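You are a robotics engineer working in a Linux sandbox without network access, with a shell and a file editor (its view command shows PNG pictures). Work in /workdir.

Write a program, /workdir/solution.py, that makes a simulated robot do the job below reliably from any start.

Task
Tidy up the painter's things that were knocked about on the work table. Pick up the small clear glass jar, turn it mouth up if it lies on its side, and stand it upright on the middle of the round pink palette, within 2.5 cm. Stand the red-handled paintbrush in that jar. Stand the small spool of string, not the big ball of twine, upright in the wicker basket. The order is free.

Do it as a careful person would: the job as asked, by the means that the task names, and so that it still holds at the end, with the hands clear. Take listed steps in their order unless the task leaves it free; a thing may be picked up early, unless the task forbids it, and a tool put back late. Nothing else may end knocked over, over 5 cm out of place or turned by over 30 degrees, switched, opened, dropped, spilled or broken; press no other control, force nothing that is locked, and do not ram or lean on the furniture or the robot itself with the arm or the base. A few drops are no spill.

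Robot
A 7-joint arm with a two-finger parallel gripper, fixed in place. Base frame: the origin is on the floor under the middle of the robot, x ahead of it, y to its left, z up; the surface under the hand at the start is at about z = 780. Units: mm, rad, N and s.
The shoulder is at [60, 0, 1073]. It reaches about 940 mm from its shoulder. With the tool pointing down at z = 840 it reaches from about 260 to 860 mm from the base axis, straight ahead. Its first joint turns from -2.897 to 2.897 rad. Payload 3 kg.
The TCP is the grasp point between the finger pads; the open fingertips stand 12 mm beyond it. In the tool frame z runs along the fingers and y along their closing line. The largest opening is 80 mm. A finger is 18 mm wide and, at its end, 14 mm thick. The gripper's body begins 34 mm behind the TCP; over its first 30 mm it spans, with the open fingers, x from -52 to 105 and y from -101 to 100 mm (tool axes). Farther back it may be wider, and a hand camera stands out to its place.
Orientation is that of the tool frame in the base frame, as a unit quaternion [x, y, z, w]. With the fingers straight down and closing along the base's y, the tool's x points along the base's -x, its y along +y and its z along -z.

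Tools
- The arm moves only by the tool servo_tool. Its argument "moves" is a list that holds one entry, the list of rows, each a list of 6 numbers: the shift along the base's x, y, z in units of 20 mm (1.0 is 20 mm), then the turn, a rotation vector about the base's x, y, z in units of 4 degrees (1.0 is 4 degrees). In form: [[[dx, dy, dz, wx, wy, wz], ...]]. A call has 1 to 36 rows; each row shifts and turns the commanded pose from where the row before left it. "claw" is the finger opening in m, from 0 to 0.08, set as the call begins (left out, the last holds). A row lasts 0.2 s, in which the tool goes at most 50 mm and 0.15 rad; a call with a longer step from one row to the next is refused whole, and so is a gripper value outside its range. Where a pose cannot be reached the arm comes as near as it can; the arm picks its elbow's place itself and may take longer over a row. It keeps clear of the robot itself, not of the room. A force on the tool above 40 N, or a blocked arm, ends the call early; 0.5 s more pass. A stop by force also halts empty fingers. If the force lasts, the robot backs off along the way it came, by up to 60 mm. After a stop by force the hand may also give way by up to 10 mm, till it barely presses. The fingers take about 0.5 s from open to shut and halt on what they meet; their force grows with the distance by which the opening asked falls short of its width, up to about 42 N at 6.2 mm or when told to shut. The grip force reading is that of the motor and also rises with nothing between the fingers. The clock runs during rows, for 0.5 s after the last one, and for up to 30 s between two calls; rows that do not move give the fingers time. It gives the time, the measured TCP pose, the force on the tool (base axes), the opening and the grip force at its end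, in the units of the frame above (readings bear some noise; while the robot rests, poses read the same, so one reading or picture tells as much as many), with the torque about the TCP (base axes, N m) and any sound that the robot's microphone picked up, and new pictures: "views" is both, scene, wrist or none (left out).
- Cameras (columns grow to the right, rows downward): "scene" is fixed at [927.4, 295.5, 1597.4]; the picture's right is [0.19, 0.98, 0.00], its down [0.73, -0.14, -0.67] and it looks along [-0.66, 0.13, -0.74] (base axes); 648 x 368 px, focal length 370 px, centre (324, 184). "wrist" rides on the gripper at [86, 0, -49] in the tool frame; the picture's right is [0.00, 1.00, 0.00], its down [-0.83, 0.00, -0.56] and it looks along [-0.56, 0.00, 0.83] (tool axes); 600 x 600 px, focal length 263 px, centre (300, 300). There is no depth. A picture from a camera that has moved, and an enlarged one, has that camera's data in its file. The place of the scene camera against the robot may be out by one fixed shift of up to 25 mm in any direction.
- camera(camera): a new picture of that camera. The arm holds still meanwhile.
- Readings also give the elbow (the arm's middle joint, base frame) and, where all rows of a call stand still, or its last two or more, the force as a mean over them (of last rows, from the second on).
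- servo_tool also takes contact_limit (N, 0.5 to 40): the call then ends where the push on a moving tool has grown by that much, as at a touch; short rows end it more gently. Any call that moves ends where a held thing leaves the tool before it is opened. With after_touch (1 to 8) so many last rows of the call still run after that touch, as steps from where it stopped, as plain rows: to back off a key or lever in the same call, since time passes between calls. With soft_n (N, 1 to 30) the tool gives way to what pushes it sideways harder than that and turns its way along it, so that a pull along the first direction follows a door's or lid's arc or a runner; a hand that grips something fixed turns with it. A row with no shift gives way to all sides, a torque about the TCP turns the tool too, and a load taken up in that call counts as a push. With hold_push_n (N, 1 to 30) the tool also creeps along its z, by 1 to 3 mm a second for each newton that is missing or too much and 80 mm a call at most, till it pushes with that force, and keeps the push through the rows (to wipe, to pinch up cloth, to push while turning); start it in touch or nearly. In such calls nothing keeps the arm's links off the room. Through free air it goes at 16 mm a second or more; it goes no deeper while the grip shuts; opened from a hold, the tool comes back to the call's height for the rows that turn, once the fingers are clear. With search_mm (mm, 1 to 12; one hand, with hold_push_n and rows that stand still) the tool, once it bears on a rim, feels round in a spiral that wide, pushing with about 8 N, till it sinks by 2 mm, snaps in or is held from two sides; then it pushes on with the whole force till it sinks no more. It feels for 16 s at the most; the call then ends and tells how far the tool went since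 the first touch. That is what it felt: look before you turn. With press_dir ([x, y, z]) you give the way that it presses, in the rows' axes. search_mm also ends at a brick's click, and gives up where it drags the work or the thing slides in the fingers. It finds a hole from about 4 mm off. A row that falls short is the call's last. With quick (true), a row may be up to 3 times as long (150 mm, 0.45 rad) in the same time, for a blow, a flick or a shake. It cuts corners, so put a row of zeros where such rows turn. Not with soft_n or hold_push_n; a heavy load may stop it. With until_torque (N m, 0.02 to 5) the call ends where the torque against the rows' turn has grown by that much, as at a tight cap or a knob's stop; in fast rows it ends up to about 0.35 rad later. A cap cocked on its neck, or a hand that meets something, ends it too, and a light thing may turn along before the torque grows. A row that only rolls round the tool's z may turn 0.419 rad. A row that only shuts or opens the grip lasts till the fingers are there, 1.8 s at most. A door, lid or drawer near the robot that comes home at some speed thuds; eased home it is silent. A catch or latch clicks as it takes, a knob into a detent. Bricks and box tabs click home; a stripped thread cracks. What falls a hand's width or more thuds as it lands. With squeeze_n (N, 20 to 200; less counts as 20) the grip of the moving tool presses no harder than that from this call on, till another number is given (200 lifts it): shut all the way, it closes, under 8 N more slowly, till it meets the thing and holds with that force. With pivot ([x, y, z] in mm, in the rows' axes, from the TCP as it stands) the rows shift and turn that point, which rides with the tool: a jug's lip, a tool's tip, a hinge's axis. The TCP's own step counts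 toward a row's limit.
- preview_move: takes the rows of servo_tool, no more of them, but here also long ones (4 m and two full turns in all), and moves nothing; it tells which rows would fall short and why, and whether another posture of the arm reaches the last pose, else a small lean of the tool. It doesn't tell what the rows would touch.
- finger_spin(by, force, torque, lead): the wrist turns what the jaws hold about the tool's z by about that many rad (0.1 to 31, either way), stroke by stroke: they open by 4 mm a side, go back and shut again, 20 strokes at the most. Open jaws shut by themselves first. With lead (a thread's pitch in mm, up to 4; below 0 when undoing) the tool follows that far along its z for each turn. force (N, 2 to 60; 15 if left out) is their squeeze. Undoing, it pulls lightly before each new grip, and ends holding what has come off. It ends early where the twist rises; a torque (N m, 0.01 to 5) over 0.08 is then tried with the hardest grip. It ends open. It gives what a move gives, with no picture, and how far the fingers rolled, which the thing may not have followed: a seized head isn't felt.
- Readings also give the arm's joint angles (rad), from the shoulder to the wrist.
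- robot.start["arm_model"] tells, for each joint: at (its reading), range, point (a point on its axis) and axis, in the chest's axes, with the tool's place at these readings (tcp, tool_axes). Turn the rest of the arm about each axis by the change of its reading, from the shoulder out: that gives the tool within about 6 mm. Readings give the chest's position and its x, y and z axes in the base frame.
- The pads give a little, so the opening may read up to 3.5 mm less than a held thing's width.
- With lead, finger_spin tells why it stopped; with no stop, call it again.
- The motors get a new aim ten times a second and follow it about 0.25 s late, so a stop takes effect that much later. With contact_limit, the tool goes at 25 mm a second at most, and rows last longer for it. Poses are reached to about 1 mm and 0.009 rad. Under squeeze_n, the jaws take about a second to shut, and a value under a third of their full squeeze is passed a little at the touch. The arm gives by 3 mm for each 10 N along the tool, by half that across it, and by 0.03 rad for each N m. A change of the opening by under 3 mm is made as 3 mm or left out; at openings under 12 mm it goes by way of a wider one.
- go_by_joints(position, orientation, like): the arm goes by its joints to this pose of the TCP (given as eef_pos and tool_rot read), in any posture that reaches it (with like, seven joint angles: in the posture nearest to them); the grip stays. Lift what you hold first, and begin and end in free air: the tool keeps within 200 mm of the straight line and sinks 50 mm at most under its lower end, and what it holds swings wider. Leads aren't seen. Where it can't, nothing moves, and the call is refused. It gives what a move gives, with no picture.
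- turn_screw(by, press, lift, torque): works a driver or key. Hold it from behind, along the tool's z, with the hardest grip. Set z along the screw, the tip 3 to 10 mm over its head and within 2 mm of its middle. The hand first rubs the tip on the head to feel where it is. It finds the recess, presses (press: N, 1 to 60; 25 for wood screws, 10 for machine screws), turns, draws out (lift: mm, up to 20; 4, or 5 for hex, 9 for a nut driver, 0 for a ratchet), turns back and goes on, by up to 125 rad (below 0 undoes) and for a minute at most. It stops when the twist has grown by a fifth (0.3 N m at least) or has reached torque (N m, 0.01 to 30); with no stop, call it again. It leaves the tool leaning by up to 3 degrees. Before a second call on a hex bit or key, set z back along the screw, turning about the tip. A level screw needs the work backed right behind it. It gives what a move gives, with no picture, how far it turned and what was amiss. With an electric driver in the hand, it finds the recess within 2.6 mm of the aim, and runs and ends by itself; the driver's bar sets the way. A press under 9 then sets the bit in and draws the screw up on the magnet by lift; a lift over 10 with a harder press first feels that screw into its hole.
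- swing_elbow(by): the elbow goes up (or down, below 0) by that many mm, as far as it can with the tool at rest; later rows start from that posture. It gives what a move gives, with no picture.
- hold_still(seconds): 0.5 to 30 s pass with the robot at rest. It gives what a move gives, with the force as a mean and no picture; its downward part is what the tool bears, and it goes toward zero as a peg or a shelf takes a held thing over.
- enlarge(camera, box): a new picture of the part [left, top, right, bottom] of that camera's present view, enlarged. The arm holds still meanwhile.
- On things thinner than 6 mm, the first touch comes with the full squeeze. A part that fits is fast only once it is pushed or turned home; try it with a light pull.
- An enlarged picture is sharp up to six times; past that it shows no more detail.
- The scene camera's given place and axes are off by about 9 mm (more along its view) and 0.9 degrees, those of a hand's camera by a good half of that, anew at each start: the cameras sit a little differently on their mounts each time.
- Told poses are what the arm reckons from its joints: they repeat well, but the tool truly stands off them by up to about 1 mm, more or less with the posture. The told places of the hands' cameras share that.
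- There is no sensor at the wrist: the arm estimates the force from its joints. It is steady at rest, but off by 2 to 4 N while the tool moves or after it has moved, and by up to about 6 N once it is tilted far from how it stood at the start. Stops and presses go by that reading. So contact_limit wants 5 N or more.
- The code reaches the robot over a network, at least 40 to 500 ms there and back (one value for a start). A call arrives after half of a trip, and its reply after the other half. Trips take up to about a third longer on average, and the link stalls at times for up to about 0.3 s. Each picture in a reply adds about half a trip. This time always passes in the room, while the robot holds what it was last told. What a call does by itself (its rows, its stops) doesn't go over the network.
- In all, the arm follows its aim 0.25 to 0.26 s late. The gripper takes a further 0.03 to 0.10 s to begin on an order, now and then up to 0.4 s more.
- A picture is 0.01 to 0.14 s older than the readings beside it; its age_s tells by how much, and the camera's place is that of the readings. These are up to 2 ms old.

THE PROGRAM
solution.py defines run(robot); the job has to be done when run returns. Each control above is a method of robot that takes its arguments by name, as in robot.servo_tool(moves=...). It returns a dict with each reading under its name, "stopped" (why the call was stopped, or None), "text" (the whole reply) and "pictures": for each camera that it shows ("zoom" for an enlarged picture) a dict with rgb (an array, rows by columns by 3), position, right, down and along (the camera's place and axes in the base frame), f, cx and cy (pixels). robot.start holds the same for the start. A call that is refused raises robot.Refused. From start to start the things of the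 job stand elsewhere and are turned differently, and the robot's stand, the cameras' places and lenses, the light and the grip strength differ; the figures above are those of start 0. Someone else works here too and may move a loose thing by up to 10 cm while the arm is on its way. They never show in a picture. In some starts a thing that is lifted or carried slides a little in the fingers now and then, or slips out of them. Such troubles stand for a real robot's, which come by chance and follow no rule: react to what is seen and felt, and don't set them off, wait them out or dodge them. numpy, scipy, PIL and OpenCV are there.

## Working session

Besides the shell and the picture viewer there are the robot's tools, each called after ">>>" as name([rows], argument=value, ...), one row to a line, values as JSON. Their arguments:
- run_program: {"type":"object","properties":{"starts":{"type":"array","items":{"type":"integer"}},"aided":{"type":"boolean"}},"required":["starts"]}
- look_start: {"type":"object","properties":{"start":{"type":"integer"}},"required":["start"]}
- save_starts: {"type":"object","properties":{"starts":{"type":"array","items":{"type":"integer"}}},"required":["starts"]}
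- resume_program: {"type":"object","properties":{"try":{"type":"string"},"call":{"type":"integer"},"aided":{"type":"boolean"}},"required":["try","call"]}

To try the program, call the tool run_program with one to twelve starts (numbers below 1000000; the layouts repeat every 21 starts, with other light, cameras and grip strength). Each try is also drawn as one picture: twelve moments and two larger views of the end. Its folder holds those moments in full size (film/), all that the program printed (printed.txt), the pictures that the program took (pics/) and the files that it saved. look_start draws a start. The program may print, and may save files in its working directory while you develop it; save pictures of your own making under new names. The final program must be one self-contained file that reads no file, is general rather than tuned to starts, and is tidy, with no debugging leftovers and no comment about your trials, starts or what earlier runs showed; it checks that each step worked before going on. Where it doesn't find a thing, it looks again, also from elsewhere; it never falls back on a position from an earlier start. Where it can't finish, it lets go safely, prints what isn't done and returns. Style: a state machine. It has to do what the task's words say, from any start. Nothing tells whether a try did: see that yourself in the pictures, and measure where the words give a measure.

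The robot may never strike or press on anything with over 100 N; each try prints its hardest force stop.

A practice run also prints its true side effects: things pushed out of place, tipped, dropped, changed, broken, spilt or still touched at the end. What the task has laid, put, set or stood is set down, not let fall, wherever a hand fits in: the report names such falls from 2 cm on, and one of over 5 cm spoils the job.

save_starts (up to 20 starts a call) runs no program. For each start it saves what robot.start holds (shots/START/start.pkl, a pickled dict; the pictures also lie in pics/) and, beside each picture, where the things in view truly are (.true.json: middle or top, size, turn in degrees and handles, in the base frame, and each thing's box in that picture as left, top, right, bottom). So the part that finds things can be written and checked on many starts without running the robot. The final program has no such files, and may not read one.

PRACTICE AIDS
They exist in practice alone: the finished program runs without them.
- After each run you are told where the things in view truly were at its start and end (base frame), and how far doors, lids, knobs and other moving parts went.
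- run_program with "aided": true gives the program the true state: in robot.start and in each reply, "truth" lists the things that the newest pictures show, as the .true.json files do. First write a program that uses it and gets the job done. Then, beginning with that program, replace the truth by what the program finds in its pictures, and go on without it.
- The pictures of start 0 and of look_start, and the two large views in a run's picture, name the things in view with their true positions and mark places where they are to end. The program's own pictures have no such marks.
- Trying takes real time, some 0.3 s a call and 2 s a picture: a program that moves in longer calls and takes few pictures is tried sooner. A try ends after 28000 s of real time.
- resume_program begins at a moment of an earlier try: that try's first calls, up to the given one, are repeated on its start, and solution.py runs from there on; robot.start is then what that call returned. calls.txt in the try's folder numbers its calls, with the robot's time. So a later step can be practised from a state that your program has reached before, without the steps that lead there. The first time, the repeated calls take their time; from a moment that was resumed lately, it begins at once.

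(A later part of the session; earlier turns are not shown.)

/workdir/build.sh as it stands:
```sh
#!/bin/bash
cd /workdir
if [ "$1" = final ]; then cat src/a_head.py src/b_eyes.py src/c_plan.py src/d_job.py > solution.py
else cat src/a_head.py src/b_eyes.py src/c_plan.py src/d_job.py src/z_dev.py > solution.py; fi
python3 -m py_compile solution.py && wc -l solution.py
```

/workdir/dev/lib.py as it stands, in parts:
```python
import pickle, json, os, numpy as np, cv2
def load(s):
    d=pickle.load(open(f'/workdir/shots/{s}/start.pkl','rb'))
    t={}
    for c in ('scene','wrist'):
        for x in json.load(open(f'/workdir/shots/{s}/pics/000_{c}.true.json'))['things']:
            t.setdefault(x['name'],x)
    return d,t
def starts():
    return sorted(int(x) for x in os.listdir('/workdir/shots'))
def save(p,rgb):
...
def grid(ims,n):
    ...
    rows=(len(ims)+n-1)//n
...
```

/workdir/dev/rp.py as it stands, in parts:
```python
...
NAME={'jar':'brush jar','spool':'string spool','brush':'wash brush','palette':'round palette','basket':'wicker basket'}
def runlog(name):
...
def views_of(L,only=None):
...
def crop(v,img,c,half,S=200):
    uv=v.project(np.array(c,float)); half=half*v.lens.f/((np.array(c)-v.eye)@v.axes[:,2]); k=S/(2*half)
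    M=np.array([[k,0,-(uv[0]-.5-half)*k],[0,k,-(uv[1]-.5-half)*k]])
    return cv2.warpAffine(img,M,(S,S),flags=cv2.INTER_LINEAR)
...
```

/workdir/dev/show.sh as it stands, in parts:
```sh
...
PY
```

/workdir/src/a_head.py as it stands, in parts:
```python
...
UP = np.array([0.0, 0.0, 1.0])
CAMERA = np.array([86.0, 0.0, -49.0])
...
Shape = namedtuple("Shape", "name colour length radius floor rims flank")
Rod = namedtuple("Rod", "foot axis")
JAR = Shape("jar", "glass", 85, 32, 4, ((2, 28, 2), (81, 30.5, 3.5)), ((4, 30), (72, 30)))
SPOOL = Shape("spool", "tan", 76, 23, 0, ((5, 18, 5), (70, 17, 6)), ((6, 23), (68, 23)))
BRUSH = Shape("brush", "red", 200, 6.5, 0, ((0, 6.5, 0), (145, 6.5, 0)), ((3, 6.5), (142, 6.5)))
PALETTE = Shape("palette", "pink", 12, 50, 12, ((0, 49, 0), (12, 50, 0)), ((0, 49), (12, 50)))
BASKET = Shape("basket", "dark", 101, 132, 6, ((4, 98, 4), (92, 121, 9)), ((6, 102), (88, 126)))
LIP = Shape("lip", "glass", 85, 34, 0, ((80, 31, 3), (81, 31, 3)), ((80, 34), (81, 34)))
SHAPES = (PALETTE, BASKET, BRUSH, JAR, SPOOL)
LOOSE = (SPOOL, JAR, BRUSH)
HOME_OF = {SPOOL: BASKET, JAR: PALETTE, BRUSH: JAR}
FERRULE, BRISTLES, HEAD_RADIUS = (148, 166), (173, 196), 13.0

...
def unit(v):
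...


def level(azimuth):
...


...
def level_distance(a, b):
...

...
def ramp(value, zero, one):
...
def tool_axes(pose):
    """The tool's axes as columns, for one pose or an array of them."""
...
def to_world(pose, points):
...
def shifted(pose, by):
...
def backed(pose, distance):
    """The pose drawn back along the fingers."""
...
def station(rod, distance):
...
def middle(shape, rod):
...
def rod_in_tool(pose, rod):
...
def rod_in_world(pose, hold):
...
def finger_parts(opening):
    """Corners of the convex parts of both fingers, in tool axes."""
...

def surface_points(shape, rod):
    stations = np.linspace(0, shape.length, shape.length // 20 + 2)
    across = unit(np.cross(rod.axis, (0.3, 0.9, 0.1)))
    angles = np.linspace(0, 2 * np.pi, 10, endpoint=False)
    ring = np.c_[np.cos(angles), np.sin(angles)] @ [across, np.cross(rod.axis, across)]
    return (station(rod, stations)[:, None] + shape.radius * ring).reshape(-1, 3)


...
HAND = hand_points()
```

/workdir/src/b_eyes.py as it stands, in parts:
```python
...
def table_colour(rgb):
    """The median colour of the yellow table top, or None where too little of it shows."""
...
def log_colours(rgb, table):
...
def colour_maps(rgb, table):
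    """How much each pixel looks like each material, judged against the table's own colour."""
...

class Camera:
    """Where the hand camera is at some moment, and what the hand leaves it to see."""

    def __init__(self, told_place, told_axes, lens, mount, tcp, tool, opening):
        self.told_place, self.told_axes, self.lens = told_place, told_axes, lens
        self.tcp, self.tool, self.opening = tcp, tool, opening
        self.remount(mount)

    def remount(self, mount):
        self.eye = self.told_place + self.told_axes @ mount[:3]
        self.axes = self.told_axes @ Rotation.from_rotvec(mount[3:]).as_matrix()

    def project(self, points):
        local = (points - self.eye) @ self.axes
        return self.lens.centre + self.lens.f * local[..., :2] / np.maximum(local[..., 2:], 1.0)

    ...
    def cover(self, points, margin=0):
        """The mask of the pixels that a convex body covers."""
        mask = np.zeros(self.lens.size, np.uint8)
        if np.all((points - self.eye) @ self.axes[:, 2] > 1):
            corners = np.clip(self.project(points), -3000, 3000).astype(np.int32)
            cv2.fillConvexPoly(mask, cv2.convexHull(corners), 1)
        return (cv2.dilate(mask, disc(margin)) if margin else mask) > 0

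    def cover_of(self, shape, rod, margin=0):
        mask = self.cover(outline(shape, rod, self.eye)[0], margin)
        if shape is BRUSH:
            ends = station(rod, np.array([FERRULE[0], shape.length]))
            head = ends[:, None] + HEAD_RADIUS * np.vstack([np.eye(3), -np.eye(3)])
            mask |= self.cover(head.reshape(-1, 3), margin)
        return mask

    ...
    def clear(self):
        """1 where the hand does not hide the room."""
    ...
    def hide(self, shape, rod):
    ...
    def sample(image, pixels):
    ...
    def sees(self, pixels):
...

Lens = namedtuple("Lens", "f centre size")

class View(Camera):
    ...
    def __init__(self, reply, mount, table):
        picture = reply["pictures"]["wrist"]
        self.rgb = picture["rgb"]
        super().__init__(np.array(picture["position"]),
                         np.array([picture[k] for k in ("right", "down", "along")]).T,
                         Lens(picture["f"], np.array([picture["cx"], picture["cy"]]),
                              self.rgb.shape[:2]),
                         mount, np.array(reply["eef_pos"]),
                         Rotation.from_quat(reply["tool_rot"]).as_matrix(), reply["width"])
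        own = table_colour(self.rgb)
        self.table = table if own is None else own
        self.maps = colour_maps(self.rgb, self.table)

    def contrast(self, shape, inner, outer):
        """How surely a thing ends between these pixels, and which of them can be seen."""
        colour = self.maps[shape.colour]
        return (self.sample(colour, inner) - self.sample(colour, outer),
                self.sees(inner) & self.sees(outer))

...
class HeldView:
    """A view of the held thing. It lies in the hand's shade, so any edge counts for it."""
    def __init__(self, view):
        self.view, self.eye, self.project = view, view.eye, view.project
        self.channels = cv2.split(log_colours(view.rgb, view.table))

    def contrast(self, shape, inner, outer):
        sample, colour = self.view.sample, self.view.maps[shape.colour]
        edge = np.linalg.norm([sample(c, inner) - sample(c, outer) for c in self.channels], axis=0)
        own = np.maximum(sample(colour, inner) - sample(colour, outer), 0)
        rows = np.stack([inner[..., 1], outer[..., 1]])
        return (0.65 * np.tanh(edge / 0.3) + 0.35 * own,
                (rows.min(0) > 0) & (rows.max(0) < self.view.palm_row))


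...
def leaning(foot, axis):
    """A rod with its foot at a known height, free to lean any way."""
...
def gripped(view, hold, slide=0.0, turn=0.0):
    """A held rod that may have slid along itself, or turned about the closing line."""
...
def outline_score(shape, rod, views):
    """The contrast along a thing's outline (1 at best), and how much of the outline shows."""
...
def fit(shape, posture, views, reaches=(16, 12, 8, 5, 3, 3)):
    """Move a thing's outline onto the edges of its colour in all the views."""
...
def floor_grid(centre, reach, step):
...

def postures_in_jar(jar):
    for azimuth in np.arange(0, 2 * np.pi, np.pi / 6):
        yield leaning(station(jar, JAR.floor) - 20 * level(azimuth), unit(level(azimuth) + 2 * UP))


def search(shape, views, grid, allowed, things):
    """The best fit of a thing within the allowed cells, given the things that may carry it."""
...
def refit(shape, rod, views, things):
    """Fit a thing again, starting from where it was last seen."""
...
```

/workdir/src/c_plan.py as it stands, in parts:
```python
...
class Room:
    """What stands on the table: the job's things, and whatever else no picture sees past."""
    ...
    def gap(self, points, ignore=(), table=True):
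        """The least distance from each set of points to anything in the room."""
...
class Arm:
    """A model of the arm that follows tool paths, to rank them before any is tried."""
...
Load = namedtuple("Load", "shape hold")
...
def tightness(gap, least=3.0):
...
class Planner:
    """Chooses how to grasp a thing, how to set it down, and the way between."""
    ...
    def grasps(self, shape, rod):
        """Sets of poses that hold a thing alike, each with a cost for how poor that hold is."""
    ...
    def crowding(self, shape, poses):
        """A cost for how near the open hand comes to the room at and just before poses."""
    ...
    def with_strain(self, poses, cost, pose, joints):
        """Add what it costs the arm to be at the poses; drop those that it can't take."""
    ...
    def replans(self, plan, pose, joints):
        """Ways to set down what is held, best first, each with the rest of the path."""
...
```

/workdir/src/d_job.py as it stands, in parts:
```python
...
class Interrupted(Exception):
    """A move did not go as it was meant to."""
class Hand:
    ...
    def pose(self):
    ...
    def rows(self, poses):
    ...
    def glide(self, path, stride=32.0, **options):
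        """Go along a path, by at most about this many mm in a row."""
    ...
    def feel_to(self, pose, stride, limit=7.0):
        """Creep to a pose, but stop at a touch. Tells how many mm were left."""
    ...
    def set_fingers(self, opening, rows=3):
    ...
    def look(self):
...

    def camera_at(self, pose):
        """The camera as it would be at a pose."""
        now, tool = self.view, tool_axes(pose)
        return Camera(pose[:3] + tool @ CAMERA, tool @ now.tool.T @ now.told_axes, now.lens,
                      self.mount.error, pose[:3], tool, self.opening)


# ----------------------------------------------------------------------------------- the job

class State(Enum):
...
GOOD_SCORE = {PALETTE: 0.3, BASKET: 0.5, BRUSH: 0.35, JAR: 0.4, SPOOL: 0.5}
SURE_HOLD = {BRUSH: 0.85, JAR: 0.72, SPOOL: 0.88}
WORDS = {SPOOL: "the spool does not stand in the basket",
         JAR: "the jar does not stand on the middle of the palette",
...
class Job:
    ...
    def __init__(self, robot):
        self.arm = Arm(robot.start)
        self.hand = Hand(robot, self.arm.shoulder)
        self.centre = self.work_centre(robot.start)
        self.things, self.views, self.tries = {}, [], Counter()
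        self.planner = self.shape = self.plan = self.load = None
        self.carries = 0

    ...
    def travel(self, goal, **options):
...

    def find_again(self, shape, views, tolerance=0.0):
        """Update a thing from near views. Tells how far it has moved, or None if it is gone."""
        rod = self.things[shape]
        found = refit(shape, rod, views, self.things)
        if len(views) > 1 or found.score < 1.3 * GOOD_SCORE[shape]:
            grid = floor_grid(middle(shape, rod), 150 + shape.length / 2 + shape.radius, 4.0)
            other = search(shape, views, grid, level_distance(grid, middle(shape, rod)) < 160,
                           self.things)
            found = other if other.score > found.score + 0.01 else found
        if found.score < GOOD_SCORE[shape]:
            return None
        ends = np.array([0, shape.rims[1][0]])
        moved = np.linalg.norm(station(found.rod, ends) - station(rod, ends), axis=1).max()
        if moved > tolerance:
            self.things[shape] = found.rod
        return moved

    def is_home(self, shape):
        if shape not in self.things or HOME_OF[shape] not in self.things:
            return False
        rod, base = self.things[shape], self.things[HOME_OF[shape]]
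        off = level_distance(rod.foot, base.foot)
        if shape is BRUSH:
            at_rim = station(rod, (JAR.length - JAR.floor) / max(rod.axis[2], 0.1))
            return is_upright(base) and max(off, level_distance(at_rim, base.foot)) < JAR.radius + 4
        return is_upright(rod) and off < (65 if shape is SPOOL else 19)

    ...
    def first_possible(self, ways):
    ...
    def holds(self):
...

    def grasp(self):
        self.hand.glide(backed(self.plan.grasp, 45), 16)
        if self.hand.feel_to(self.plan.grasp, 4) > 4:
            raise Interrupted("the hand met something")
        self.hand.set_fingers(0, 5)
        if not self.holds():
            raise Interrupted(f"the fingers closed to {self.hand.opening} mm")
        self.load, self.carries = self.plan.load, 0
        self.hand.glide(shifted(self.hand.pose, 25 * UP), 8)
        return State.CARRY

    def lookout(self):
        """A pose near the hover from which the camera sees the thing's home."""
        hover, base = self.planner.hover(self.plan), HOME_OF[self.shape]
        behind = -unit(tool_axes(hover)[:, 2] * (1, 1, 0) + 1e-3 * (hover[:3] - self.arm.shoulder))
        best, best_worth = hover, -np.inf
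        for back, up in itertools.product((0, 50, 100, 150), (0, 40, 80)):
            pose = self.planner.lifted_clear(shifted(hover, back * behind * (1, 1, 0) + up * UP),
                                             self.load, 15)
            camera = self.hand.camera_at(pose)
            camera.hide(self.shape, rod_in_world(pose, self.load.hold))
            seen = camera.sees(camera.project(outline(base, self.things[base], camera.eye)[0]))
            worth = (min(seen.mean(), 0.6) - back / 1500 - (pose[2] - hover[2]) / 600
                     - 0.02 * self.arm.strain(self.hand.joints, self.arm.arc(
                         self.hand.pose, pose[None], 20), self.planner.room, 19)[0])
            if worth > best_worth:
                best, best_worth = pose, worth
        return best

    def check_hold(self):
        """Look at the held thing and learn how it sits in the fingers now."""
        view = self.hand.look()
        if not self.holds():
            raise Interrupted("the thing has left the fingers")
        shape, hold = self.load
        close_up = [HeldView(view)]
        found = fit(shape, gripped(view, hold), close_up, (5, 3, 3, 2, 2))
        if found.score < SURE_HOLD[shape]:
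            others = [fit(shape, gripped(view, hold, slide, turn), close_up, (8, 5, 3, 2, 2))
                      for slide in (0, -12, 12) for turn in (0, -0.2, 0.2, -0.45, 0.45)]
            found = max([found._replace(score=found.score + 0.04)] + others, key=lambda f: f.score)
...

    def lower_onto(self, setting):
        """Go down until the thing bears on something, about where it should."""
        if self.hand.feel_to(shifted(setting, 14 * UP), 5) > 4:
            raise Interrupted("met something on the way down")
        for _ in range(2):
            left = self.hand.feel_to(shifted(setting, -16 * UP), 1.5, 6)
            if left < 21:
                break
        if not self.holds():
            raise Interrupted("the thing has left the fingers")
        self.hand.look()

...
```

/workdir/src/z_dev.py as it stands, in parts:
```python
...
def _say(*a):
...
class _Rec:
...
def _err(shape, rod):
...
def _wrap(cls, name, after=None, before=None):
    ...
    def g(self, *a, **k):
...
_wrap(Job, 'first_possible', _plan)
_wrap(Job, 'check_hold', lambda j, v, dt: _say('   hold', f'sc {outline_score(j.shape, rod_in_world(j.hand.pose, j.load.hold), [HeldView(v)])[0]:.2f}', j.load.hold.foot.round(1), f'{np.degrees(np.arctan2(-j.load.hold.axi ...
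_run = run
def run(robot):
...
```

View /workdir/dev/t.png

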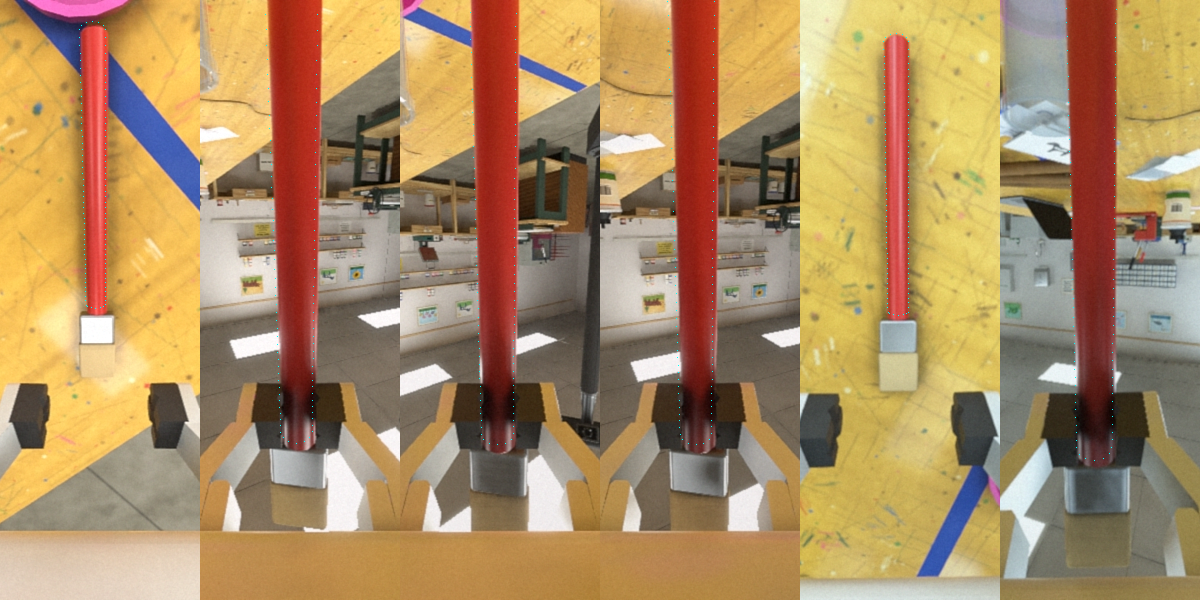

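```bash
cd /workdir; python3 - <<'EOF'
p='src/a_head.py'; s=open(p).read()
s=s.replace('''BRUSH = Shape("brush", "red", 200, 6.5, 0, ((0, 6.5, 0), (145, 6.5, 0)), ((3, 6.5), (142, 6.5)))''','''BRUSH = Shape("brush", "red", 200, 6.6, 0, ((0, 6.6, 0), (149, 6.6, 0)), ((3, 6.6), (146, 6.6)))''')
s=s.replace('''LIP = Shape("lip", "glass", 85, 34, 0, ((80, 31, 3), (81, 31, 3)), ((80, 34), (81, 34)))
''','''LIP = JAR._replace(rims=((80, 31, 3), (81, 31, 3)), flank=((80, 34), (81, 34)))
STEM = BRUSH._replace(rims=((85, 6.6, 0), (149, 6.6, 0)), flank=((85, 6.6), (146, 6.6)))
''')
s=s.replace("(148, 166), (173, 196), 13.0","(151, 168), (175, 196), 13.0")
s=s.replace('''def surface_points(shape, rod):
    stations = np.linspace(0, shape.length, shape.length // 20 + 2)
    across = unit(np.cross(rod.axis, (0.3, 0.9, 0.1)))
    angles = np.linspace(0, 2 * np.pi, 10, endpoint=False)
    ring = np.c_[np.cos(angles), np.sin(angles)] @ [across, np.cross(rod.axis, across)]
    return (station(rod, stations)[:, None] + shape.radius * ring).reshape(-1, 3)
''','''def ring_points(shape, rod, stations, count):
    across = unit(np.cross(rod.axis, (0.3, 0.9, 0.1)))
    angles = np.linspace(0, 2 * np.pi, count, endpoint=False)
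    ring = np.c_[np.cos(angles), np.sin(angles)] @ [across, np.cross(rod.axis, across)]
    return (station(rod, stations)[:, None] + shape.radius * ring).reshape(-1, 3)


def rim_points(shape, rod):
    return ring_points(shape, rod, [shape.length], 24)


def surface_points(shape, rod):
    return ring_points(shape, rod, np.linspace(0, shape.length, shape.length // 20 + 2), 10)


def displacement(shape, one, other):
    """How far apart two places of a thing are, at the end where they differ most."""
    ends = [0, shape.length]
    return np.linalg.norm(station(one, ends) - station(other, ends), axis=1).max()
''')
open(p,'w').write(s)

p='src/b_eyes.py'; s=open(p).read()
a=s.index('class Camera:'); b=s.index('    def remount(')
s=s[:a]+'''class View:
    """A picture of the hand camera."""

    def __init__(self, reply, mount, table):
        picture = reply["pictures"]["wrist"]
        self.rgb, self.f = picture["rgb"], picture["f"]
        self.centre = np.array([picture["cx"], picture["cy"]])
        self.told_place = np.array(picture["position"])
        self.told_axes = np.array([picture[k] for k in ("right", "down", "along")]).T
        self.tcp, self.opening = np.array(reply["eef_pos"]), reply["width"]
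        self.tool = Rotation.from_quat(reply["tool_rot"]).as_matrix()
        own = table_colour(self.rgb)
        self.table = table if own is None else own
        self.maps = colour_maps(self.rgb, self.table)
        self.remount(mount)

'''+s[b:]
a=s.index('Lens = namedtuple'); b=s.index('    def contrast(self, shape, inner, outer):')
s=s[:a].rstrip('\n')+'\n\n'+s[b:]
s=s.replace("self.lens.centre","self.centre").replace("self.lens.f","self.f").replace("self.lens.size","self.rgb.shape[:2]")
s=s.replace('''        self.channels = cv2.split(log_colours(view.rgb, view.table))
''','''        self.channels = cv2.split(log_colours(view.rgb, view.table))
        pads = [view.cover(view.tcp + part @ view.tool.T) for part in finger_parts(view.opening)[:2]]
        self.clear = (~np.any(pads, axis=0)).astype(np.float32)
        self.clear[view.palm_row:] = 0
''')
s=s.replace('''        rows = np.stack([inner[..., 1], outer[..., 1]])
        return (0.65 * np.tanh(edge / 0.3) + 0.35 * own,
                (rows.min(0) > 0) & (rows.max(0) < self.view.palm_row))
''','''        return (0.65 * np.tanh(edge / 0.3) + 0.35 * own,
                sample(self.clear, inner) * sample(self.clear, outer) > 0.99)
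''')
s=s.replace('''    if shape is BRUSH:
        score *= 0.55''','''    if shape is BRUSH and rod.axis[2] > 0.7:
        score = outline_score(STEM, rod, views)[0]
    elif shape is BRUSH:
        score *= 0.55''')
s=s.replace('''def postures_in_jar(jar):
''','''def postures_in_jar(jar):
    yield leaning(station(jar, JAR.floor), UP)
''')
open(p,'w').write(s)

p='src/d_job.py'; s=open(p).read()
a=s.index('    def camera_at('); b=s.index('# ----------------------------------------------------------------------------------- the job')
s=s[:a].rstrip('\n')+'\n\n\n'+s[b:]
a=s.index('    def find_again('); b=s.index('    def is_home(')
s=s[:a]+'''    def find_again(self, shape, views, tolerance=0.0):
        """Update a thing from near views. Tells how far it has moved, or None if it is gone."""
        rod, single = self.things[shape], len(views) == 1
        found = refit(shape, rod, views, self.things)
        if not single or found.score < 0.6:
            grid = floor_grid(middle(shape, rod), 150 + shape.length / 2 + shape.radius, 4.0)
            other = search(shape, views, grid, level_distance(grid, middle(shape, rod)) < 160,
                           self.things)
            if other.score > (max(found.score + 0.1, 0.55) if single else found.score + 0.01):
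                found = other
        if found.score < GOOD_SCORE[shape]:
            return None
        moved = displacement(shape, found.rod, rod)
        if moved > tolerance:
            self.things[shape] = found.rod
        return moved

'''+s[b:]
a=s.index('    def grasp(self):'); b=s.index('    def lower_onto(')
s=s[:a]+'''    def grasp(self):
        self.hand.glide(backed(self.plan.grasp, 60), 12)
        self.reach(backed(self.plan.grasp, 36))
        expected = rod_in_tool(self.hand.pose, self.things[self.shape])
        found = fit_in_hand(self.shape, expected, self.hand.look())
        if found is None or np.linalg.norm(middle(self.shape, found) - middle(self.shape, expected)) > 12:
            raise Interrupted("the thing is not before the fingers")
        self.reach(self.plan.grasp)
        self.hand.set_fingers(0, 5)
        if not self.holds():
            raise Interrupted(f"the fingers closed to {self.hand.opening} mm")
        self.load, self.carries = self.plan.load, 0
        self.hand.glide(shifted(self.hand.pose, 20 * UP), 8)
        self.check_hold()
        return State.CARRY

    def reach(self, pose):
        if self.hand.feel_to(pose, 4.5) > 4:
            raise Interrupted("the hand met something")

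    def check_hold(self):
        """Look at the held thing and learn how it sits in the fingers now."""
        view = self.hand.look()
        if not self.holds():
            raise Interrupted("the thing has left the fingers")
        self.load = Load(self.shape, fit_in_hand(*self.load, view) or self.load.hold)
        view.hide(self.shape, rod_in_world(self.hand.pose, self.load.hold))

    def sight_of_home(self, poses):
        """How much of the rim of the thing's home shows from poses, and how steeply."""
        base, view = HOME_OF[self.shape], self.hand.view
        rim = (rim_points(base, self.things[base]) - poses[:, None, :3]) @ tool_axes(poses)
        sight = tool_axes(poses)[:, 2, None] @ unit(CAMERA - rim.mean(1))[..., None]
        return view.sees(view.project(view.tcp + rim @ view.tool.T)).mean(1), sight[:, 0, 0]

    def lookout(self):
        """A pose near the hover from which the camera sees the thing's home."""
        hover = self.planner.hover(self.plan)
        ahead, aside = level(hover[3]), level(hover[3] + np.pi / 2)
        poses = hover + np.array([
            (*(a * ahead + b * aside + up * UP), 0, tilt * (self.plan.grasp[4] - hover[4]))
            for a, b, up, tilt in itertools.product(range(-150, 151, 50), (-70, 0, 70),
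                                                    (0, 40, 80), (0, 0.5, 0.75, 1))])
        seen, steep = self.sight_of_home(poses)
        fussy = HOME_OF[self.shape] is JAR
        cost = (np.linalg.norm((poses - hover) * (1, 1, 2, 0, 100), axis=1) / 100
                + 12 * ramp(seen, 1.0 if fussy else 0.55, 0) + 12 * fussy * (1 - steep))
        points = to_world(poses, np.vstack([HAND, surface_points(*self.load)]))
        cost += tightness(self.planner.room.gap(points, [self.shape]), 15)
        best = np.argsort(cost)[:20]
        poses, cost = self.planner.with_strain(poses[best], cost[best], self.hand.pose,
                                               self.hand.joints)
        return poses[np.argmin(cost)] if len(poses) else hover

    def home_has_moved(self):
        """Look for the held thing's home, if it is in view."""
        if not self.plan.home or self.sight_of_home(self.hand.pose[None])[0] < 0.4:
            return False
        moved = self.find_again(HOME_OF[self.shape], [self.hand.view], 10)
        if moved is None and self.tries[self.shape] < 3:
            self.carries = self.MAX_CARRIES
            raise Interrupted("the place to set it on is gone")
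        return moved is not None and moved > 10

    def replan(self):
        plan = self.first_possible(self.planner.replans(self.plan._replace(load=self.load),
                                                        self.hand.pose, self.hand.joints))
        if plan is None:
            raise Interrupted("no way to set it down")
        self.plan = plan

    def carry(self):
        self.carries += 1
        if self.carries > self.MAX_CARRIES:
            return State.PUT_BACK
        self.travel(self.lookout() if self.plan.home else self.planner.hover(self.plan))
        self.check_hold()
        moved = self.home_has_moved()
        self.replan()
        return State.CARRY if moved else State.SET_DOWN

    def set_down(self):
        self.travel(self.planner.hover(self.plan))
        self.check_hold()
        if self.shape is not BRUSH and self.home_has_moved():
            self.replan()
            return State.CARRY
        if displacement(self.shape, self.load.hold, self.plan.load.hold) > 4:
            self.replan()
            self.travel(self.planner.hover(self.plan))
        self.lower_onto(self.plan.setting)
        return State.RELEASE

'''+s[b:]
s=s.replace('''        if self.hand.feel_to(shifted(setting, 14 * UP), 5) > 4:
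            raise Interrupted("met something on the way down")
''','''        self.reach(shifted(setting, 14 * UP))
''')
s=s.replace("SURE_HOLD = {BRUSH: 0.85, JAR: 0.72, SPOOL: 0.88}\n","")
open(p,'w').write(s)

p='src/b_eyes.py'; s=open(p).read()
s+='''

def fit_in_hand(shape, hold, view):
    """How a thing lies in the tool's axes, given how it is thought to; None if it isn't there."""
    close_up, sure = [HeldView(view)], {BRUSH: 0.85, JAR: 0.68, SPOOL: 0.86}[shape]
    rod, score, _ = fit(shape, gripped(view, hold), close_up, (5, 3, 3, 2, 2))
    if score < sure:
        for slide, turn in itertools.product((0, -12, 12), (0, -0.2, 0.2, -0.45, 0.45)):
            other = fit(shape, gripped(view, hold, slide, turn), close_up, (8, 5, 3, 2, 2))
            if other.score > score + 0.04:
                rod, score, _ = other
    if score < 0.7 * sure:
        return None
    return Rod((rod.foot - view.tcp) @ view.tool, rod.axis @ view.tool)
'''
open(p,'w').write(s)

p='src/z_dev.py'; s=open(p).read()
a=s.index("_wrap(Job, 'check_hold'"); b=s.index("_run = run")
s=s[:a]+'''_fih = fit_in_hand
def fit_in_hand(shape, hold, v):
    h = _fih(shape, hold, v); w = lambda h: Rod(v.tcp + v.tool @ h.foot, v.tool @ h.axis)
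    if h is None: _say('   hold NONE', _err(shape, w(hold)))
    else: _say('   hold', f'sc {outline_score(shape, w(h), [HeldView(v)])[0]:.2f} d={displacement(shape, h, hold):.0f}', h.foot.round(0), f'{np.degrees(np.arctan2(-h.axis[0], -h.axis[2])):.1f}', f'w={v.opening}', 'at', v.tcp.round(0), _err(shape, w(h)), f'mine{np.degrees(np.arccos(w(h).axis[2])):.0f}')
    return h
'''+s[b:]
open(p,'w').write(s)
EOF
sed -i 's/v.lens.f/v.f/' dev/rp.py
./build.sh; cat > dev/t4.py <<'EOF'
exec(open('/workdir/dev/rp.py').read())
for run,ks,h in (('006_start11',(179,182,186),(116.8,0,56.8)),('006_start4',(91,94),(116.8,0,57.4)),('006_start15',(115,118,121),(116.8,0,55.7))):
  L=runlog(run); V=views_of(L,ks); a=np.radians(68)
  for k in ks:
    v=V[k]; t=v.truth.get('wash brush'); c=np.array(t['centre'],float)
    hold=Rod(np.array(h),np.array([-np.sin(a),0,-np.cos(a)])); r=fit_in_hand(BRUSH,hold,v); w=Rod(v.tcp+v.tool@r.foot,v.tool@r.axis)
    print(run,k,outline_score(BRUSH,w,[HeldView(v)]),displacement(BRUSH,r,hold).round(1),middle(BRUSH,w)-c,np.degrees(np.arccos(w.axis[2])).round(1),t['tilt'])
for run,ks in (('006_start11',(190,192,194,196)),('006_start15',(125,127,129,131))):
  L=runlog(run); V=views_of(L,ks); vs=[V[k] for k in ks]; T={}
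  for v in vs: T.update(v.truth)
  c=np.array(T['brush jar']['centre'],float); g=floor_grid(c,400,4.)
  f=search(BRUSH,vs,g,np.ones(g.shape[:2]),{JAR:Rod(c-42*UP,UP)}); print(f,middle(BRUSH,f.rod)-T['wash brush']['centre'],refit(BRUSH,f.rod,vs,{}))
EOF
python3 dev/t4.py
```

```text
1442 solution.py
006_start11 179 (np.float32(0.9207628), 0.75) 11.9 [-4.25 -0.27  6.16] 3.9 89
006_start11 182 (np.float32(0.9311757), 0.7592592592592593) 9.6 [-3.5  -0.05  4.54] 0.8 92
006_start11 186 (np.float32(0.595691), 0.7407407407407407) 6.9 [-0.59 -0.83  1.78] 0.6 92
006_start4 91 (np.float32(0.9320219), 0.7314814814814815) 7.0 [0.49 3.66 3.88] 1.8 90
006_start4 94 (np.float32(0.9335815), 0.7129629629629629) 6.8 [0.66 2.48 3.72] 1.5 90
006_start15 115 (np.float32(0.9036579), 0.6944444444444444) 5.4 [-1.34  1.58  1.72] 1.5 89
006_start15 118 (np.float32(0.8959131), 0.6851851851851852) 5.2 [-0.82  1.22  1.39] 0.5 91Traceback (most recent call last):
  File "/workdir/dev/t4.py", line 6, in <module>
    hold=Rod(np.array(h),np.array([-np.sin(a),0,-np.cos(a)])); r=fit_in_hand(BRUSH,hold,v); w=Rod(v.tcp+v.tool@r.foot,v.tool@r.axis)
                                                                                                               ^^^^^^
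AttributeError: 'NoneType' object has no attribute 'foot'
```

```bash
cd /workdir; sed -i 's/(179,182,186)/(179,)/; s/(115,118,121)/(115,)/' dev/t4.py; python3 dev/t4.py | tail -2
```

```text
Fit(rod=Rod(foot=array([374.64, 483.48, 796.  ]), axis=array([ 0.46, -0.15,  0.88])), score=np.float32(0.8170601), seen=3.8878504672897196) [-2.51 -0.47 -3.39] Fit(rod=Rod(foot=array([374.52, 483.54, 796.  ]), axis=array([ 0.46, -0.15,  0.88])), score=np.float32(0.81720537), seen=3.8878504672897196)
Fit(rod=Rod(foot=array([461.03, 271.5 , 796.  ]), axis=array([ 0., -0.,  1.])), score=np.float32(0.6539788), seen=3.97196261682243) [-0.67  0.47 -0.  ] Fit(rod=Rod(foot=array([461.43, 271.46, 796.  ]), axis=array([-0.,  0.,  1.])), score=np.float32(0.6529619), seen=3.97196261682243)
```

>>> run_program(starts=[0,1,2,3,4,5], aided=true)

```text
start 0: the program ran to its end; ended at 454 s after 253 calls; force stops 0; side effects: none; picture: runs/007_start0/film.png
truly, at the start (base frame, mm): brush jar middle [398.0, 378.0, 811.0], turned -140.0 degrees; round palette middle [308.0, 499.0, 786.0], turned 6.0 degrees; string spool middle [227.0, 614.0, 818.0], turned 28.0 degrees; wicker basket top [594.0, 641.0, 786.0], turned -31.0 degrees; wash brush middle [137.0, 431.0, 786.0], turned -48.0 degrees; wash brush jar top [425.0, 350.0, 810.0], turned -140.0 degrees
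truly, at the end (base frame, mm): brush jar middle [307.0, 499.0, 834.0], turned 156.0 degrees; round palette middle [308.0, 499.0, 786.0], turned 6.0 degrees; string spool middle [227.0, 614.0, 818.0], turned 28.0 degrees; wicker basket top [594.0, 641.0, 786.0], turned -31.0 degrees; wash brush middle [282.0, 501.0, 895.0], turned -180.0 degrees; wash brush jar top [307.0, 499.0, 796.0], turned 156.0 degrees; twine ball middle [478.0, 285.0, 829.0], turned 135.0 degrees
truly, parts that move: stickered laptop lid turns from 0 (shut) to 135 (open) degrees: 107 at the start, 107 to 107 on the way, 107 at the end
grasp was interrupted: the thing is not before the fingers
carry was interrupted: the place to set it on is gone
Not done: the spool does not stand in the basket

start 1: the program ran to its end; ended at 288 s after 145 calls; force stops 0; side effects: none; picture: runs/007_start1/film.png
truly, at the start (base frame, mm): brush jar middle [434.0, 343.0, 811.0], turned -140.0 degrees; round palette middle [260.0, 446.0, 786.0], turned -103.0 degrees; string spool middle [361.0, 560.0, 818.0], turned -178.0 degrees; wicker basket top [657.0, 633.0, 786.0], turned 75.0 degrees; wash brush middle [291.0, 197.0, 786.0], turned -44.0 degrees; wash brush jar top [461.0, 315.0, 810.0], turned -140.0 degrees
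truly, at the end (base frame, mm): brush jar middle [258.0, 448.0, 834.0], turned -171.0 degrees; round palette middle [259.0, 446.0, 786.0], turned -103.0 degrees; string spool middle [653.0, 631.0, 824.0], turned 167.0 degrees; wicker basket top [657.0, 633.0, 786.0], turned 75.0 degrees; wash brush middle [256.0, 450.0, 896.0], turned -91.0 degrees; wash brush jar top [258.0, 448.0, 796.0], turned -171.0 degrees; twine ball middle [514.0, 250.0, 829.0], turned 135.0 degrees
truly, parts that move: stickered laptop lid turns from 0 (shut) to 135 (open) degrees: 107 at the start, 107 to 107 on the way, 107 at the end
grasp was interrupted: the thing is not before the fingers
Done.

start 2: the program ran to its end; ended at 310 s after 180 calls; force stops 0; side effects: none; picture: runs/007_start2/film.png
truly, at the start (base frame, mm): brush jar middle [469.0, 378.0, 811.0], turned -140.0 degrees; round palette middle [378.0, 320.0, 786.0], turned -65.0 degrees; string spool middle [168.0, 355.0, 818.0], turned -47.0 degrees; wicker basket top [629.0, 631.0, 786.0], turned -35.0 degrees; wash brush middle [127.0, 482.0, 786.0], turned 56.0 degrees; wash brush jar top [496.0, 350.0, 810.0], turned -140.0 degrees; twine offcut middle [40.0, 681.0, 782.0]; card set middle [221.0, 768.0, 825.0], turned 157.0 degrees; card set middle [228.0, 769.0, 828.0], turned 162.0 degrees; card set middle [219.0, 764.0, 822.0], turned 165.0 degrees; card set middle [214.0, 762.0, 819.0], turned 153.0 degrees; card set middle [209.0, 764.0, 816.0], turned 161.0 degrees
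truly, at the end (base frame, mm): brush jar middle [383.0, 317.0, 834.0], turned 153.0 degrees; round palette middle [380.0, 319.0, 786.0], turned -65.0 degrees; string spool middle [628.0, 628.0, 824.0], turned 62.0 degrees; wicker basket top [629.0, 631.0, 786.0], turned -35.0 degrees; wash brush middle [380.0, 318.0, 896.0], turned -56.0 degrees; wash brush jar top [383.0, 317.0, 796.0], turned 153.0 degrees; twine ball middle [549.0, 285.0, 829.0], turned 135.0 degrees
truly, parts that move: stickered laptop lid turns from 0 (shut) to 135 (open) degrees: 107 at the start, 107 to 107 on the way, 107 at the end
grasp was interrupted: the thing is not before the fingers
Done.

start 3: the program ran to its end; ended at 235 s after 117 calls; force stops 0; side effects: none; picture: runs/007_start3/film.png
truly, at the start (base frame, mm): brush jar middle [549.0, -64.0, 811.0], turned 175.0 degrees; round palette middle [491.0, 259.0, 786.0], turned 179.0 degrees; string spool middle [329.0, 474.0, 818.0], turned -59.0 degrees; wicker basket top [911.0, -13.0, 786.0], turned 101.0 degrees; wash brush middle [380.0, -7.0, 786.0], turned 175.0 degrees; wash brush jar top [548.0, -103.0, 810.0], turned 175.0 degrees; twine ball middle [540.0, -186.0, 829.0], turned 90.0 degrees
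truly, at the end (base frame, mm): brush jar middle [493.0, 261.0, 834.0], turned 109.0 degrees; round palette middle [491.0, 259.0, 786.0], turned 179.0 degrees; string spool middle [907.0, -13.0, 824.0], turned -61.0 degrees; wicker basket top [911.0, -13.0, 786.0], turned 101.0 degrees; wash brush middle [494.0, 257.0, 896.0], turned -8.0 degrees; wash brush jar top [493.0, 261.0, 796.0], turned 109.0 degrees
truly, parts that move: stickered laptop lid turns from 0 (shut) to 135 (open) degrees: 107 at the start, 107 to 107 on the way, 107 at the end
Done.

start 4: the program ran to its end; ended at 219 s after 119 calls; force stops 0; side effects: none; picture: runs/007_start4/film.png
truly, at the start (base frame, mm): brush jar middle [481.0, -14.0, 811.0], turned 4.0 degrees; round palette middle [517.0, 239.0, 786.0], turned -16.0 degrees; string spool middle [338.0, 304.0, 818.0], turned -31.0 degrees; wicker basket top [869.0, 56.0, 786.0], turned -20.0 degrees; wash brush middle [423.0, 66.0, 786.0], turned 26.0 degrees; wash brush jar top [481.0, -52.0, 810.0], turned 4.0 degrees; twine ball middle [490.0, -136.0, 829.0], turned 90.0 degrees
truly, at the end (base frame, mm): brush jar middle [517.0, 239.0, 834.0], turned 99.0 degrees; round palette middle [517.0, 239.0, 786.0], turned -16.0 degrees; string spool middle [867.0, 55.0, 824.0], turned -14.0 degrees; wicker basket top [869.0, 56.0, 786.0], turned -20.0 degrees; wash brush middle [509.0, 213.0, 887.0], turned -105.0 degrees; wash brush jar top [517.0, 239.0, 796.0], turned 99.0 degrees; twine offcut middle [410.0, 504.0, 782.0]
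truly, parts that move: stickered laptop lid turns from 0 (shut) to 135 (open) degrees: 107 at the start, 107 to 107 on the way, 107 at the end
Done.

start 5: the program ran to its end; ended at 202 s after 117 calls; force stops 0; side effects: none; picture: runs/007_start5/film.png
truly, at the start (base frame, mm): brush jar middle [378.0, -399.0, 811.0], turned 130.0 degrees; round palette middle [523.0, -224.0, 786.0], turned -2.0 degrees; string spool middle [595.0, 133.0, 818.0], turned 154.0 degrees; wicker basket top [668.0, -565.0, 786.0], turned -121.0 degrees; wash brush middle [445.0, -300.0, 786.0], turned -46.0 degrees; wash brush jar top [350.0, -425.0, 810.0], turned 130.0 degrees
truly, at the end (base frame, mm): brush jar middle [525.0, -222.0, 834.0], turned 67.0 degrees; round palette middle [523.0, -224.0, 786.0], turned -2.0 degrees; string spool middle [667.0, -561.0, 824.0], turned 172.0 degrees; wicker basket top [668.0, -565.0, 786.0], turned -121.0 degrees; wash brush middle [525.0, -222.0, 896.0], turned -142.0 degrees; wash brush jar top [525.0, -222.0, 796.0], turned 67.0 degrees; twine offcut middle [681.0, 31.0, 782.0]
truly, parts that move: stickered laptop lid turns from 0 (shut) to 135 (open) degrees: 107 at the start, 107 to 107 on the way, 107 at the end
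Done.
```

```bash
cd /workdir
dev/show.sh 007_start0 | head -90;  dev/show.sh 007_start1 007_start2 | grep -B4 -A3 '!!'
```

```text
===== 007_start0
SURV#0 CHOO#8 INSP#8:spool PREP#16
 no plan of 0
 no plan of 0
SURV#16 CHOO#24 INSP#24:spool PREP#32
 no plan of 0
 no plan of 0
SURV#32 CHOO#40 INSP#40:spool PREP#48
 no plan of 0
 no plan of 0
SURV#48 CHOO#56 INSP#56:jar PREP#64
 plan cost 3.0 of 21 home=True g=[382. 397. 820.][313. -46.] s=[311. 496. 860.][318. 38.] hold=[38.8 -0. 55.7]
APPR#65 GRAS#67
 hold sc 0.84 d=3 [40. -2. 88.] 41.0 w=80.0 at [364. 415. 845.] err [0.04 2.17 3.49] tilt89 mine87
 #72 z=819.9 w=61.4 F=[-2.2, 1.3, 1.0] 
 hold sc 0.81 d=3 [40. -1. 54.] 40.8 w=61.4 at [382. 397. 840.] err [0.32 2.01 2.62] tilt89 mine87
CARR#74
 hold sc 0.73 d=1 [40. -1. 55.] 40.8 w=61.4 at [311. 497. 893.] err [2.49 -0.78 0.56] tilt5 mine3
 plan cost 0.1 of 8 home=True g=[382. 397. 820.][313. -46.] s=[312. 495. 860.][318. 41.] hold=[40.1 -0.8 54.8]
SET_#77
 hold sc 0.71 d=1 [40. -1. 56.] 41.0 w=61.4 at [311. 495. 892.] err [1.6 -0.26 -0.14] tilt2 mine1
 refit palette 0.99 seen 0.7 [305. 503. 786.] [0. 0. 1.] err [-2.83 4.33 0.] tilt0
 #80 z=873.3 w=61.4 F=[-1.7, -1.8, -2.0] 
 #81 z=860.4 w=61.4 F=[-1.4, -0.6, -0.5] stopped in row 12: touch
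RELE#82 SURV#84 CHOO#92 INSP#92:brush PREP#100
 plan cost 0.9 of 15 home=True g=[157. 411. 795.][313. 8.] s=[299. 500. 923.][363. -82.] hold=[-124.8 0. 25.6]
APPR#101
 refit brush 0.79 seen 1.0 [135. 436. 787.] [0.68 -0.74 0.] err [-2.29 4.8 0.66] tilt0
GRAS#103
 hold NONE err [11.6 94.7 0.66] tilt0
 !! grasp the thing is not before the fingers
RECO#106 SURV#108
 refit brush 0.00 seen 3.7 [135. 436. 787.] [0.68 -0.74 0.] err [11.71 94.8 0.66] tilt0
CHOO#116 INSP#116:brush PREP#124
 preview would fall short: row 31, 32, 33, 34 (row 31: the arm would meet the robot's body; short by 7.0 mm and 0.052 rad; no clear posture reaches the last pose from here; it doe
 plan cost 2.2 of 15 home=True g=[143. 319. 795.][311. 15.] s=[298. 500. 924.][363. -75.] hold=[-121.7 0. 41.6]
APPR#126
 refit brush 0.68 seen 1.0 [120. 347. 787.] [0.66 -0.75 -0.] err [-3.3 6.09 0.85] tilt0
GRAS#128
 hold sc 0.96 d=5 [-123. -1. 84.] -73.4 w=40.0 at [144. 319. 831.] err [-5.23 8.36 -0.73] tilt0 mine89
 #133 z=794.6 w=12.7 F=[-1.8, 0.2, -1.1] 
 hold sc 0.73 d=46 [-100. -2. 82.] -53.7 w=12.7 at [138. 326. 815.] err [-0.28 3.37 -8.08] tilt1 mine69
CARR#135
 hold sc 0.75 d=51 [-139. -1. 49.] -73.7 w=12.4 at [249. 497. 1030.] err [-17. 0.62 -17.84] tilt45 mine44
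 refit jar -0.01 seen 0.4 [307. 500. 834.] [0. 0. 1.] err [0.17 0.82 0.5] tilt0
 search jar 0.18 seen 1.0 [413. 457. 810.] [0.05 -1. 0.] err [105.63 -42.37 -23.96] tilt0
 !! carry the place to set it on is gone
RECO#137 CARR#138 PUT_#138
 #140 z=794.5 w=12.4 F=[-2.6, -1.6, 1.5] stopped in row 22: touch
RELE#140 SURV#142
 refit brush 0.45 seen 2.9 [114. 355. 787.] [0.65 -0.76 0.] err [-10.36 12.85 1.04] tilt0
CHOO#150 INSP#150:brush PREP#158
 preview would fall short: row 31, 32, 33, 34 (row 31: the arm would meet the robot's body; short by 6.0 mm and 0.052 rad; no clear posture reaches the last pose from here; it doe
 preview would fall short: row 31, 32, 33, 34 (row 31: the arm would meet the robot's body; short by 7.0 mm and 0.052 rad; no clear posture reaches the last pose from here; it doe
 preview would fall short: row 31, 32, 33, 34 (row 31: the arm would meet the robot's body; short by 10.0 mm and 0.087 rad; no clear posture reaches the last pose from here; it do
 plan cost 2.2 of 16 home=True g=[143. 321. 795.][311. 15.] s=[299. 500. 924.][363. -75.] hold=[-121.7 0. 41.3]
APPR#162
 refit brush 0.73 seen 1.0 [120. 348. 787.] [0.66 -0.76 0.] err [-3.69 5.92 0.92] tilt0
GRAS#164
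 hold sc 0.96 d=5 [-123. 0. 82.] -73.8 w=39.6 at [145. 320. 831.] err [-5.64 8.37 -0.42] tilt0 mine88
 #169 z=795.2 w=12.4 F=[-1.4, -2.1, -0.8] 
 hold sc 0.74 d=19 [-140. -1. 47.] -75.2 w=12.4 at [138. 326. 815.] err [-15.99 19.87 0.07] tilt0 mine90
CARR#171
 hold sc 0.93 d=4 [-140. -2. 50.] -74.7 w=10.8 at [249. 497. 1029.] err [-24.19 0.67 -10.36] tilt38 mine67
 refit jar 0.06 seen 0.9 [308. 500. 834.] [0. 0. 1.] err [1.11 1.09 0.5] tilt0
 search jar 0.23 seen 1.0 [358. 357. 822.] [0. 0. 1.] err [51.12 -142.35 -11.5] tilt0
 plan cost 0.0 of 7 home=True g=[139. 327. 795.][311. 15.] s=[295. 498. 945.][363. -75.] hold=[-140.2 -1.7 50.5]
SET_#174
 hold sc 0.91 d=2 [-141. -2. 52.] -74.8 w=10.8 at [295. 498. 1050.] err [0.5 2.24 -27.56] tilt89 mine0
 #177 z=959.3 w=10.8 F=[-2.4, 2.9, 0.0] 
 #178 z=927.9 w=10.8 F=[-1.2, 3.3, 2.2] 
RELE#179 SURV#181
 refit brush 0.84 seen 4.0 [287. 501. 875.] [-0.22 0. 0.97] err [5.47 0.47 -19.67] tilt103
CHOO#189 INSP#189:spool PREP#197
 no plan of 0
 no plan of 0
SURV#197
 refit brush 0.84 seen 4.0 [288. 501. 875.] [-0.23 0. 0.97] err [5.83 0.22 -19.81] tilt103
CHOO#205 INSP#205:spool PREP#213
 no plan of 0
 no plan of 0
SURV#213
 refit brush 0.83 seen 4.0 [287. 501. 875.] [-0.23 0. 0.97] err [5.37 0.27 -19.73] tilt103
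CHOO#221 INSP#221:spool PREP#229
 no plan of 0
 no plan of 0
SURV#229
 search jar 0.55 seen 4.0 [308. 500. 834.] [0. 0. 1.] err [1.14 1.26 0.5] tilt0
 refit jar 0.55 seen 4.0 [308. 500. 834.] [0. 0. 1.] err [1.14 1.27 0.5] tilt0
 refit brush 0.83 seen 4.0 [288. 501. 875.] [-0.23 0.01 0.97] err [5.68 0.29 -19.83] tilt103
 preview would fall short: row 31, 32, 33, 34 (row 31: the arm would meet the robot's body; short by 17.0 mm and 0.087 rad; no clear posture reaches the last pose from here; it do
 plan cost 2.9 of 22 home=True g=[311. 177. 795.][316. 14.] s=[251. 450. 924.][351. -75.] hold=[-121.7 0. 40.5]
APPR#94 GRAS#96
 hold NONE err [-80.99 62.33 1.53] tilt0
 !! grasp the thing is not before the fingers
RECO#99 SURV#101
 refit brush 0.14 seen 2.5 [296. 205. 787.] [0.72 -0.69 0.01] err [-72.05 68.08 1.27] tilt0
CHOO#109 INSP#109:brush PREP#117
--
SURV#0 CHOO#8 INSP#8:spool PREP#16
 plan cost 5.2 of 17 home=True g=[168. 355. 841.][298. -17.] s=[627. 629. 847.][407. -17.] hold=[-17.8 0. 58.3]
APPR#17 GRAS#19
 hold NONE err [-66.23 26.18 0.] tilt0
 !! grasp the thing is not before the fingers
RECO#22 SURV#24
 refit spool 0.01 seen 2.1 [169. 352. 818.] [0. 0. 1.] err [-65.02 23.41 0.] tilt0
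CHOO#32 INSP#32:spool PREP#40
```

```bash
cd /workdir; cat > dev/t4.py <<'EOF'
exec(open('/workdir/dev/rp.py').read())
L=runlog('007_start0'); ks=(164,167,171,173,176,179); V=views_of(L,ks)
a=grid([cv2.resize(V[k].rgb,(400,400),interpolation=cv2.INTER_AREA) for k in ks],4)
vs=[V[k] for k in (2,4,6,8,10,12,14,16)]; T={}
for v in vs: T.update(v.truth)
things={}
for sh in (PALETTE,BASKET,SPOOL,JAR,BRUSH):
    t=T[NAME[sh.name]]; c=np.array(t.get('centre',t.get('top')),float); g=floor_grid(c,250,4.); things[sh]=search(sh,vs,g,np.ones(g.shape[:2]),things).rod
room=Room(vs,things[PALETTE].foot,things)
h=((room.clutter<0)*np.arange(1,33)*8).max(2); im=cv2.applyColorMap(np.clip(h,0,255).astype(np.uint8),cv2.COLORMAP_TURBO)[...,::-1].copy(); im[(h==0)&(room.inland[...,0]>0)]=255
im=cv2.resize(im,None,fx=4,fy=4,interpolation=0)
for sh,r in things.items():
    p=(middle(sh,r)-room.origin)/8*4; cv2.circle(im,(int(p[1]),int(p[0])),int(sh.radius/8*4),(255,0,255),1)
a[400:800,800:1200]=im[180:580,180:580]; a[400:800,1200:]=cv2.resize(V[14].rgb,(400,400))
save('/workdir/dev/t.png',a)
arm=Arm(L[0][2]); P=Planner(arm,room)
for poses,fl in P.grasps(SPOOL,things[SPOOL]): print(np.degrees(poses[0,4]).round(),poses[0,2].round(),np.min(P.crowding(SPOOL,poses)).round(1),end='; ')
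EOF
python3 dev/t4.py
```

```text
0.0 851.0 4.1; 0.0 847.0 inf; 0.0 841.0 4.6; -10.0 851.0 inf; -10.0 847.0 inf; -10.0 841.0 inf; -17.0 851.0 inf; -17.0 847.0 inf; -17.0 841.0 inf; -23.0 851.0 inf; -23.0 847.0 inf; -23.0 841.0 inf; -30.0 851.0 inf; -30.0 847.0 inf; -30.0 841.0 inf; 
```

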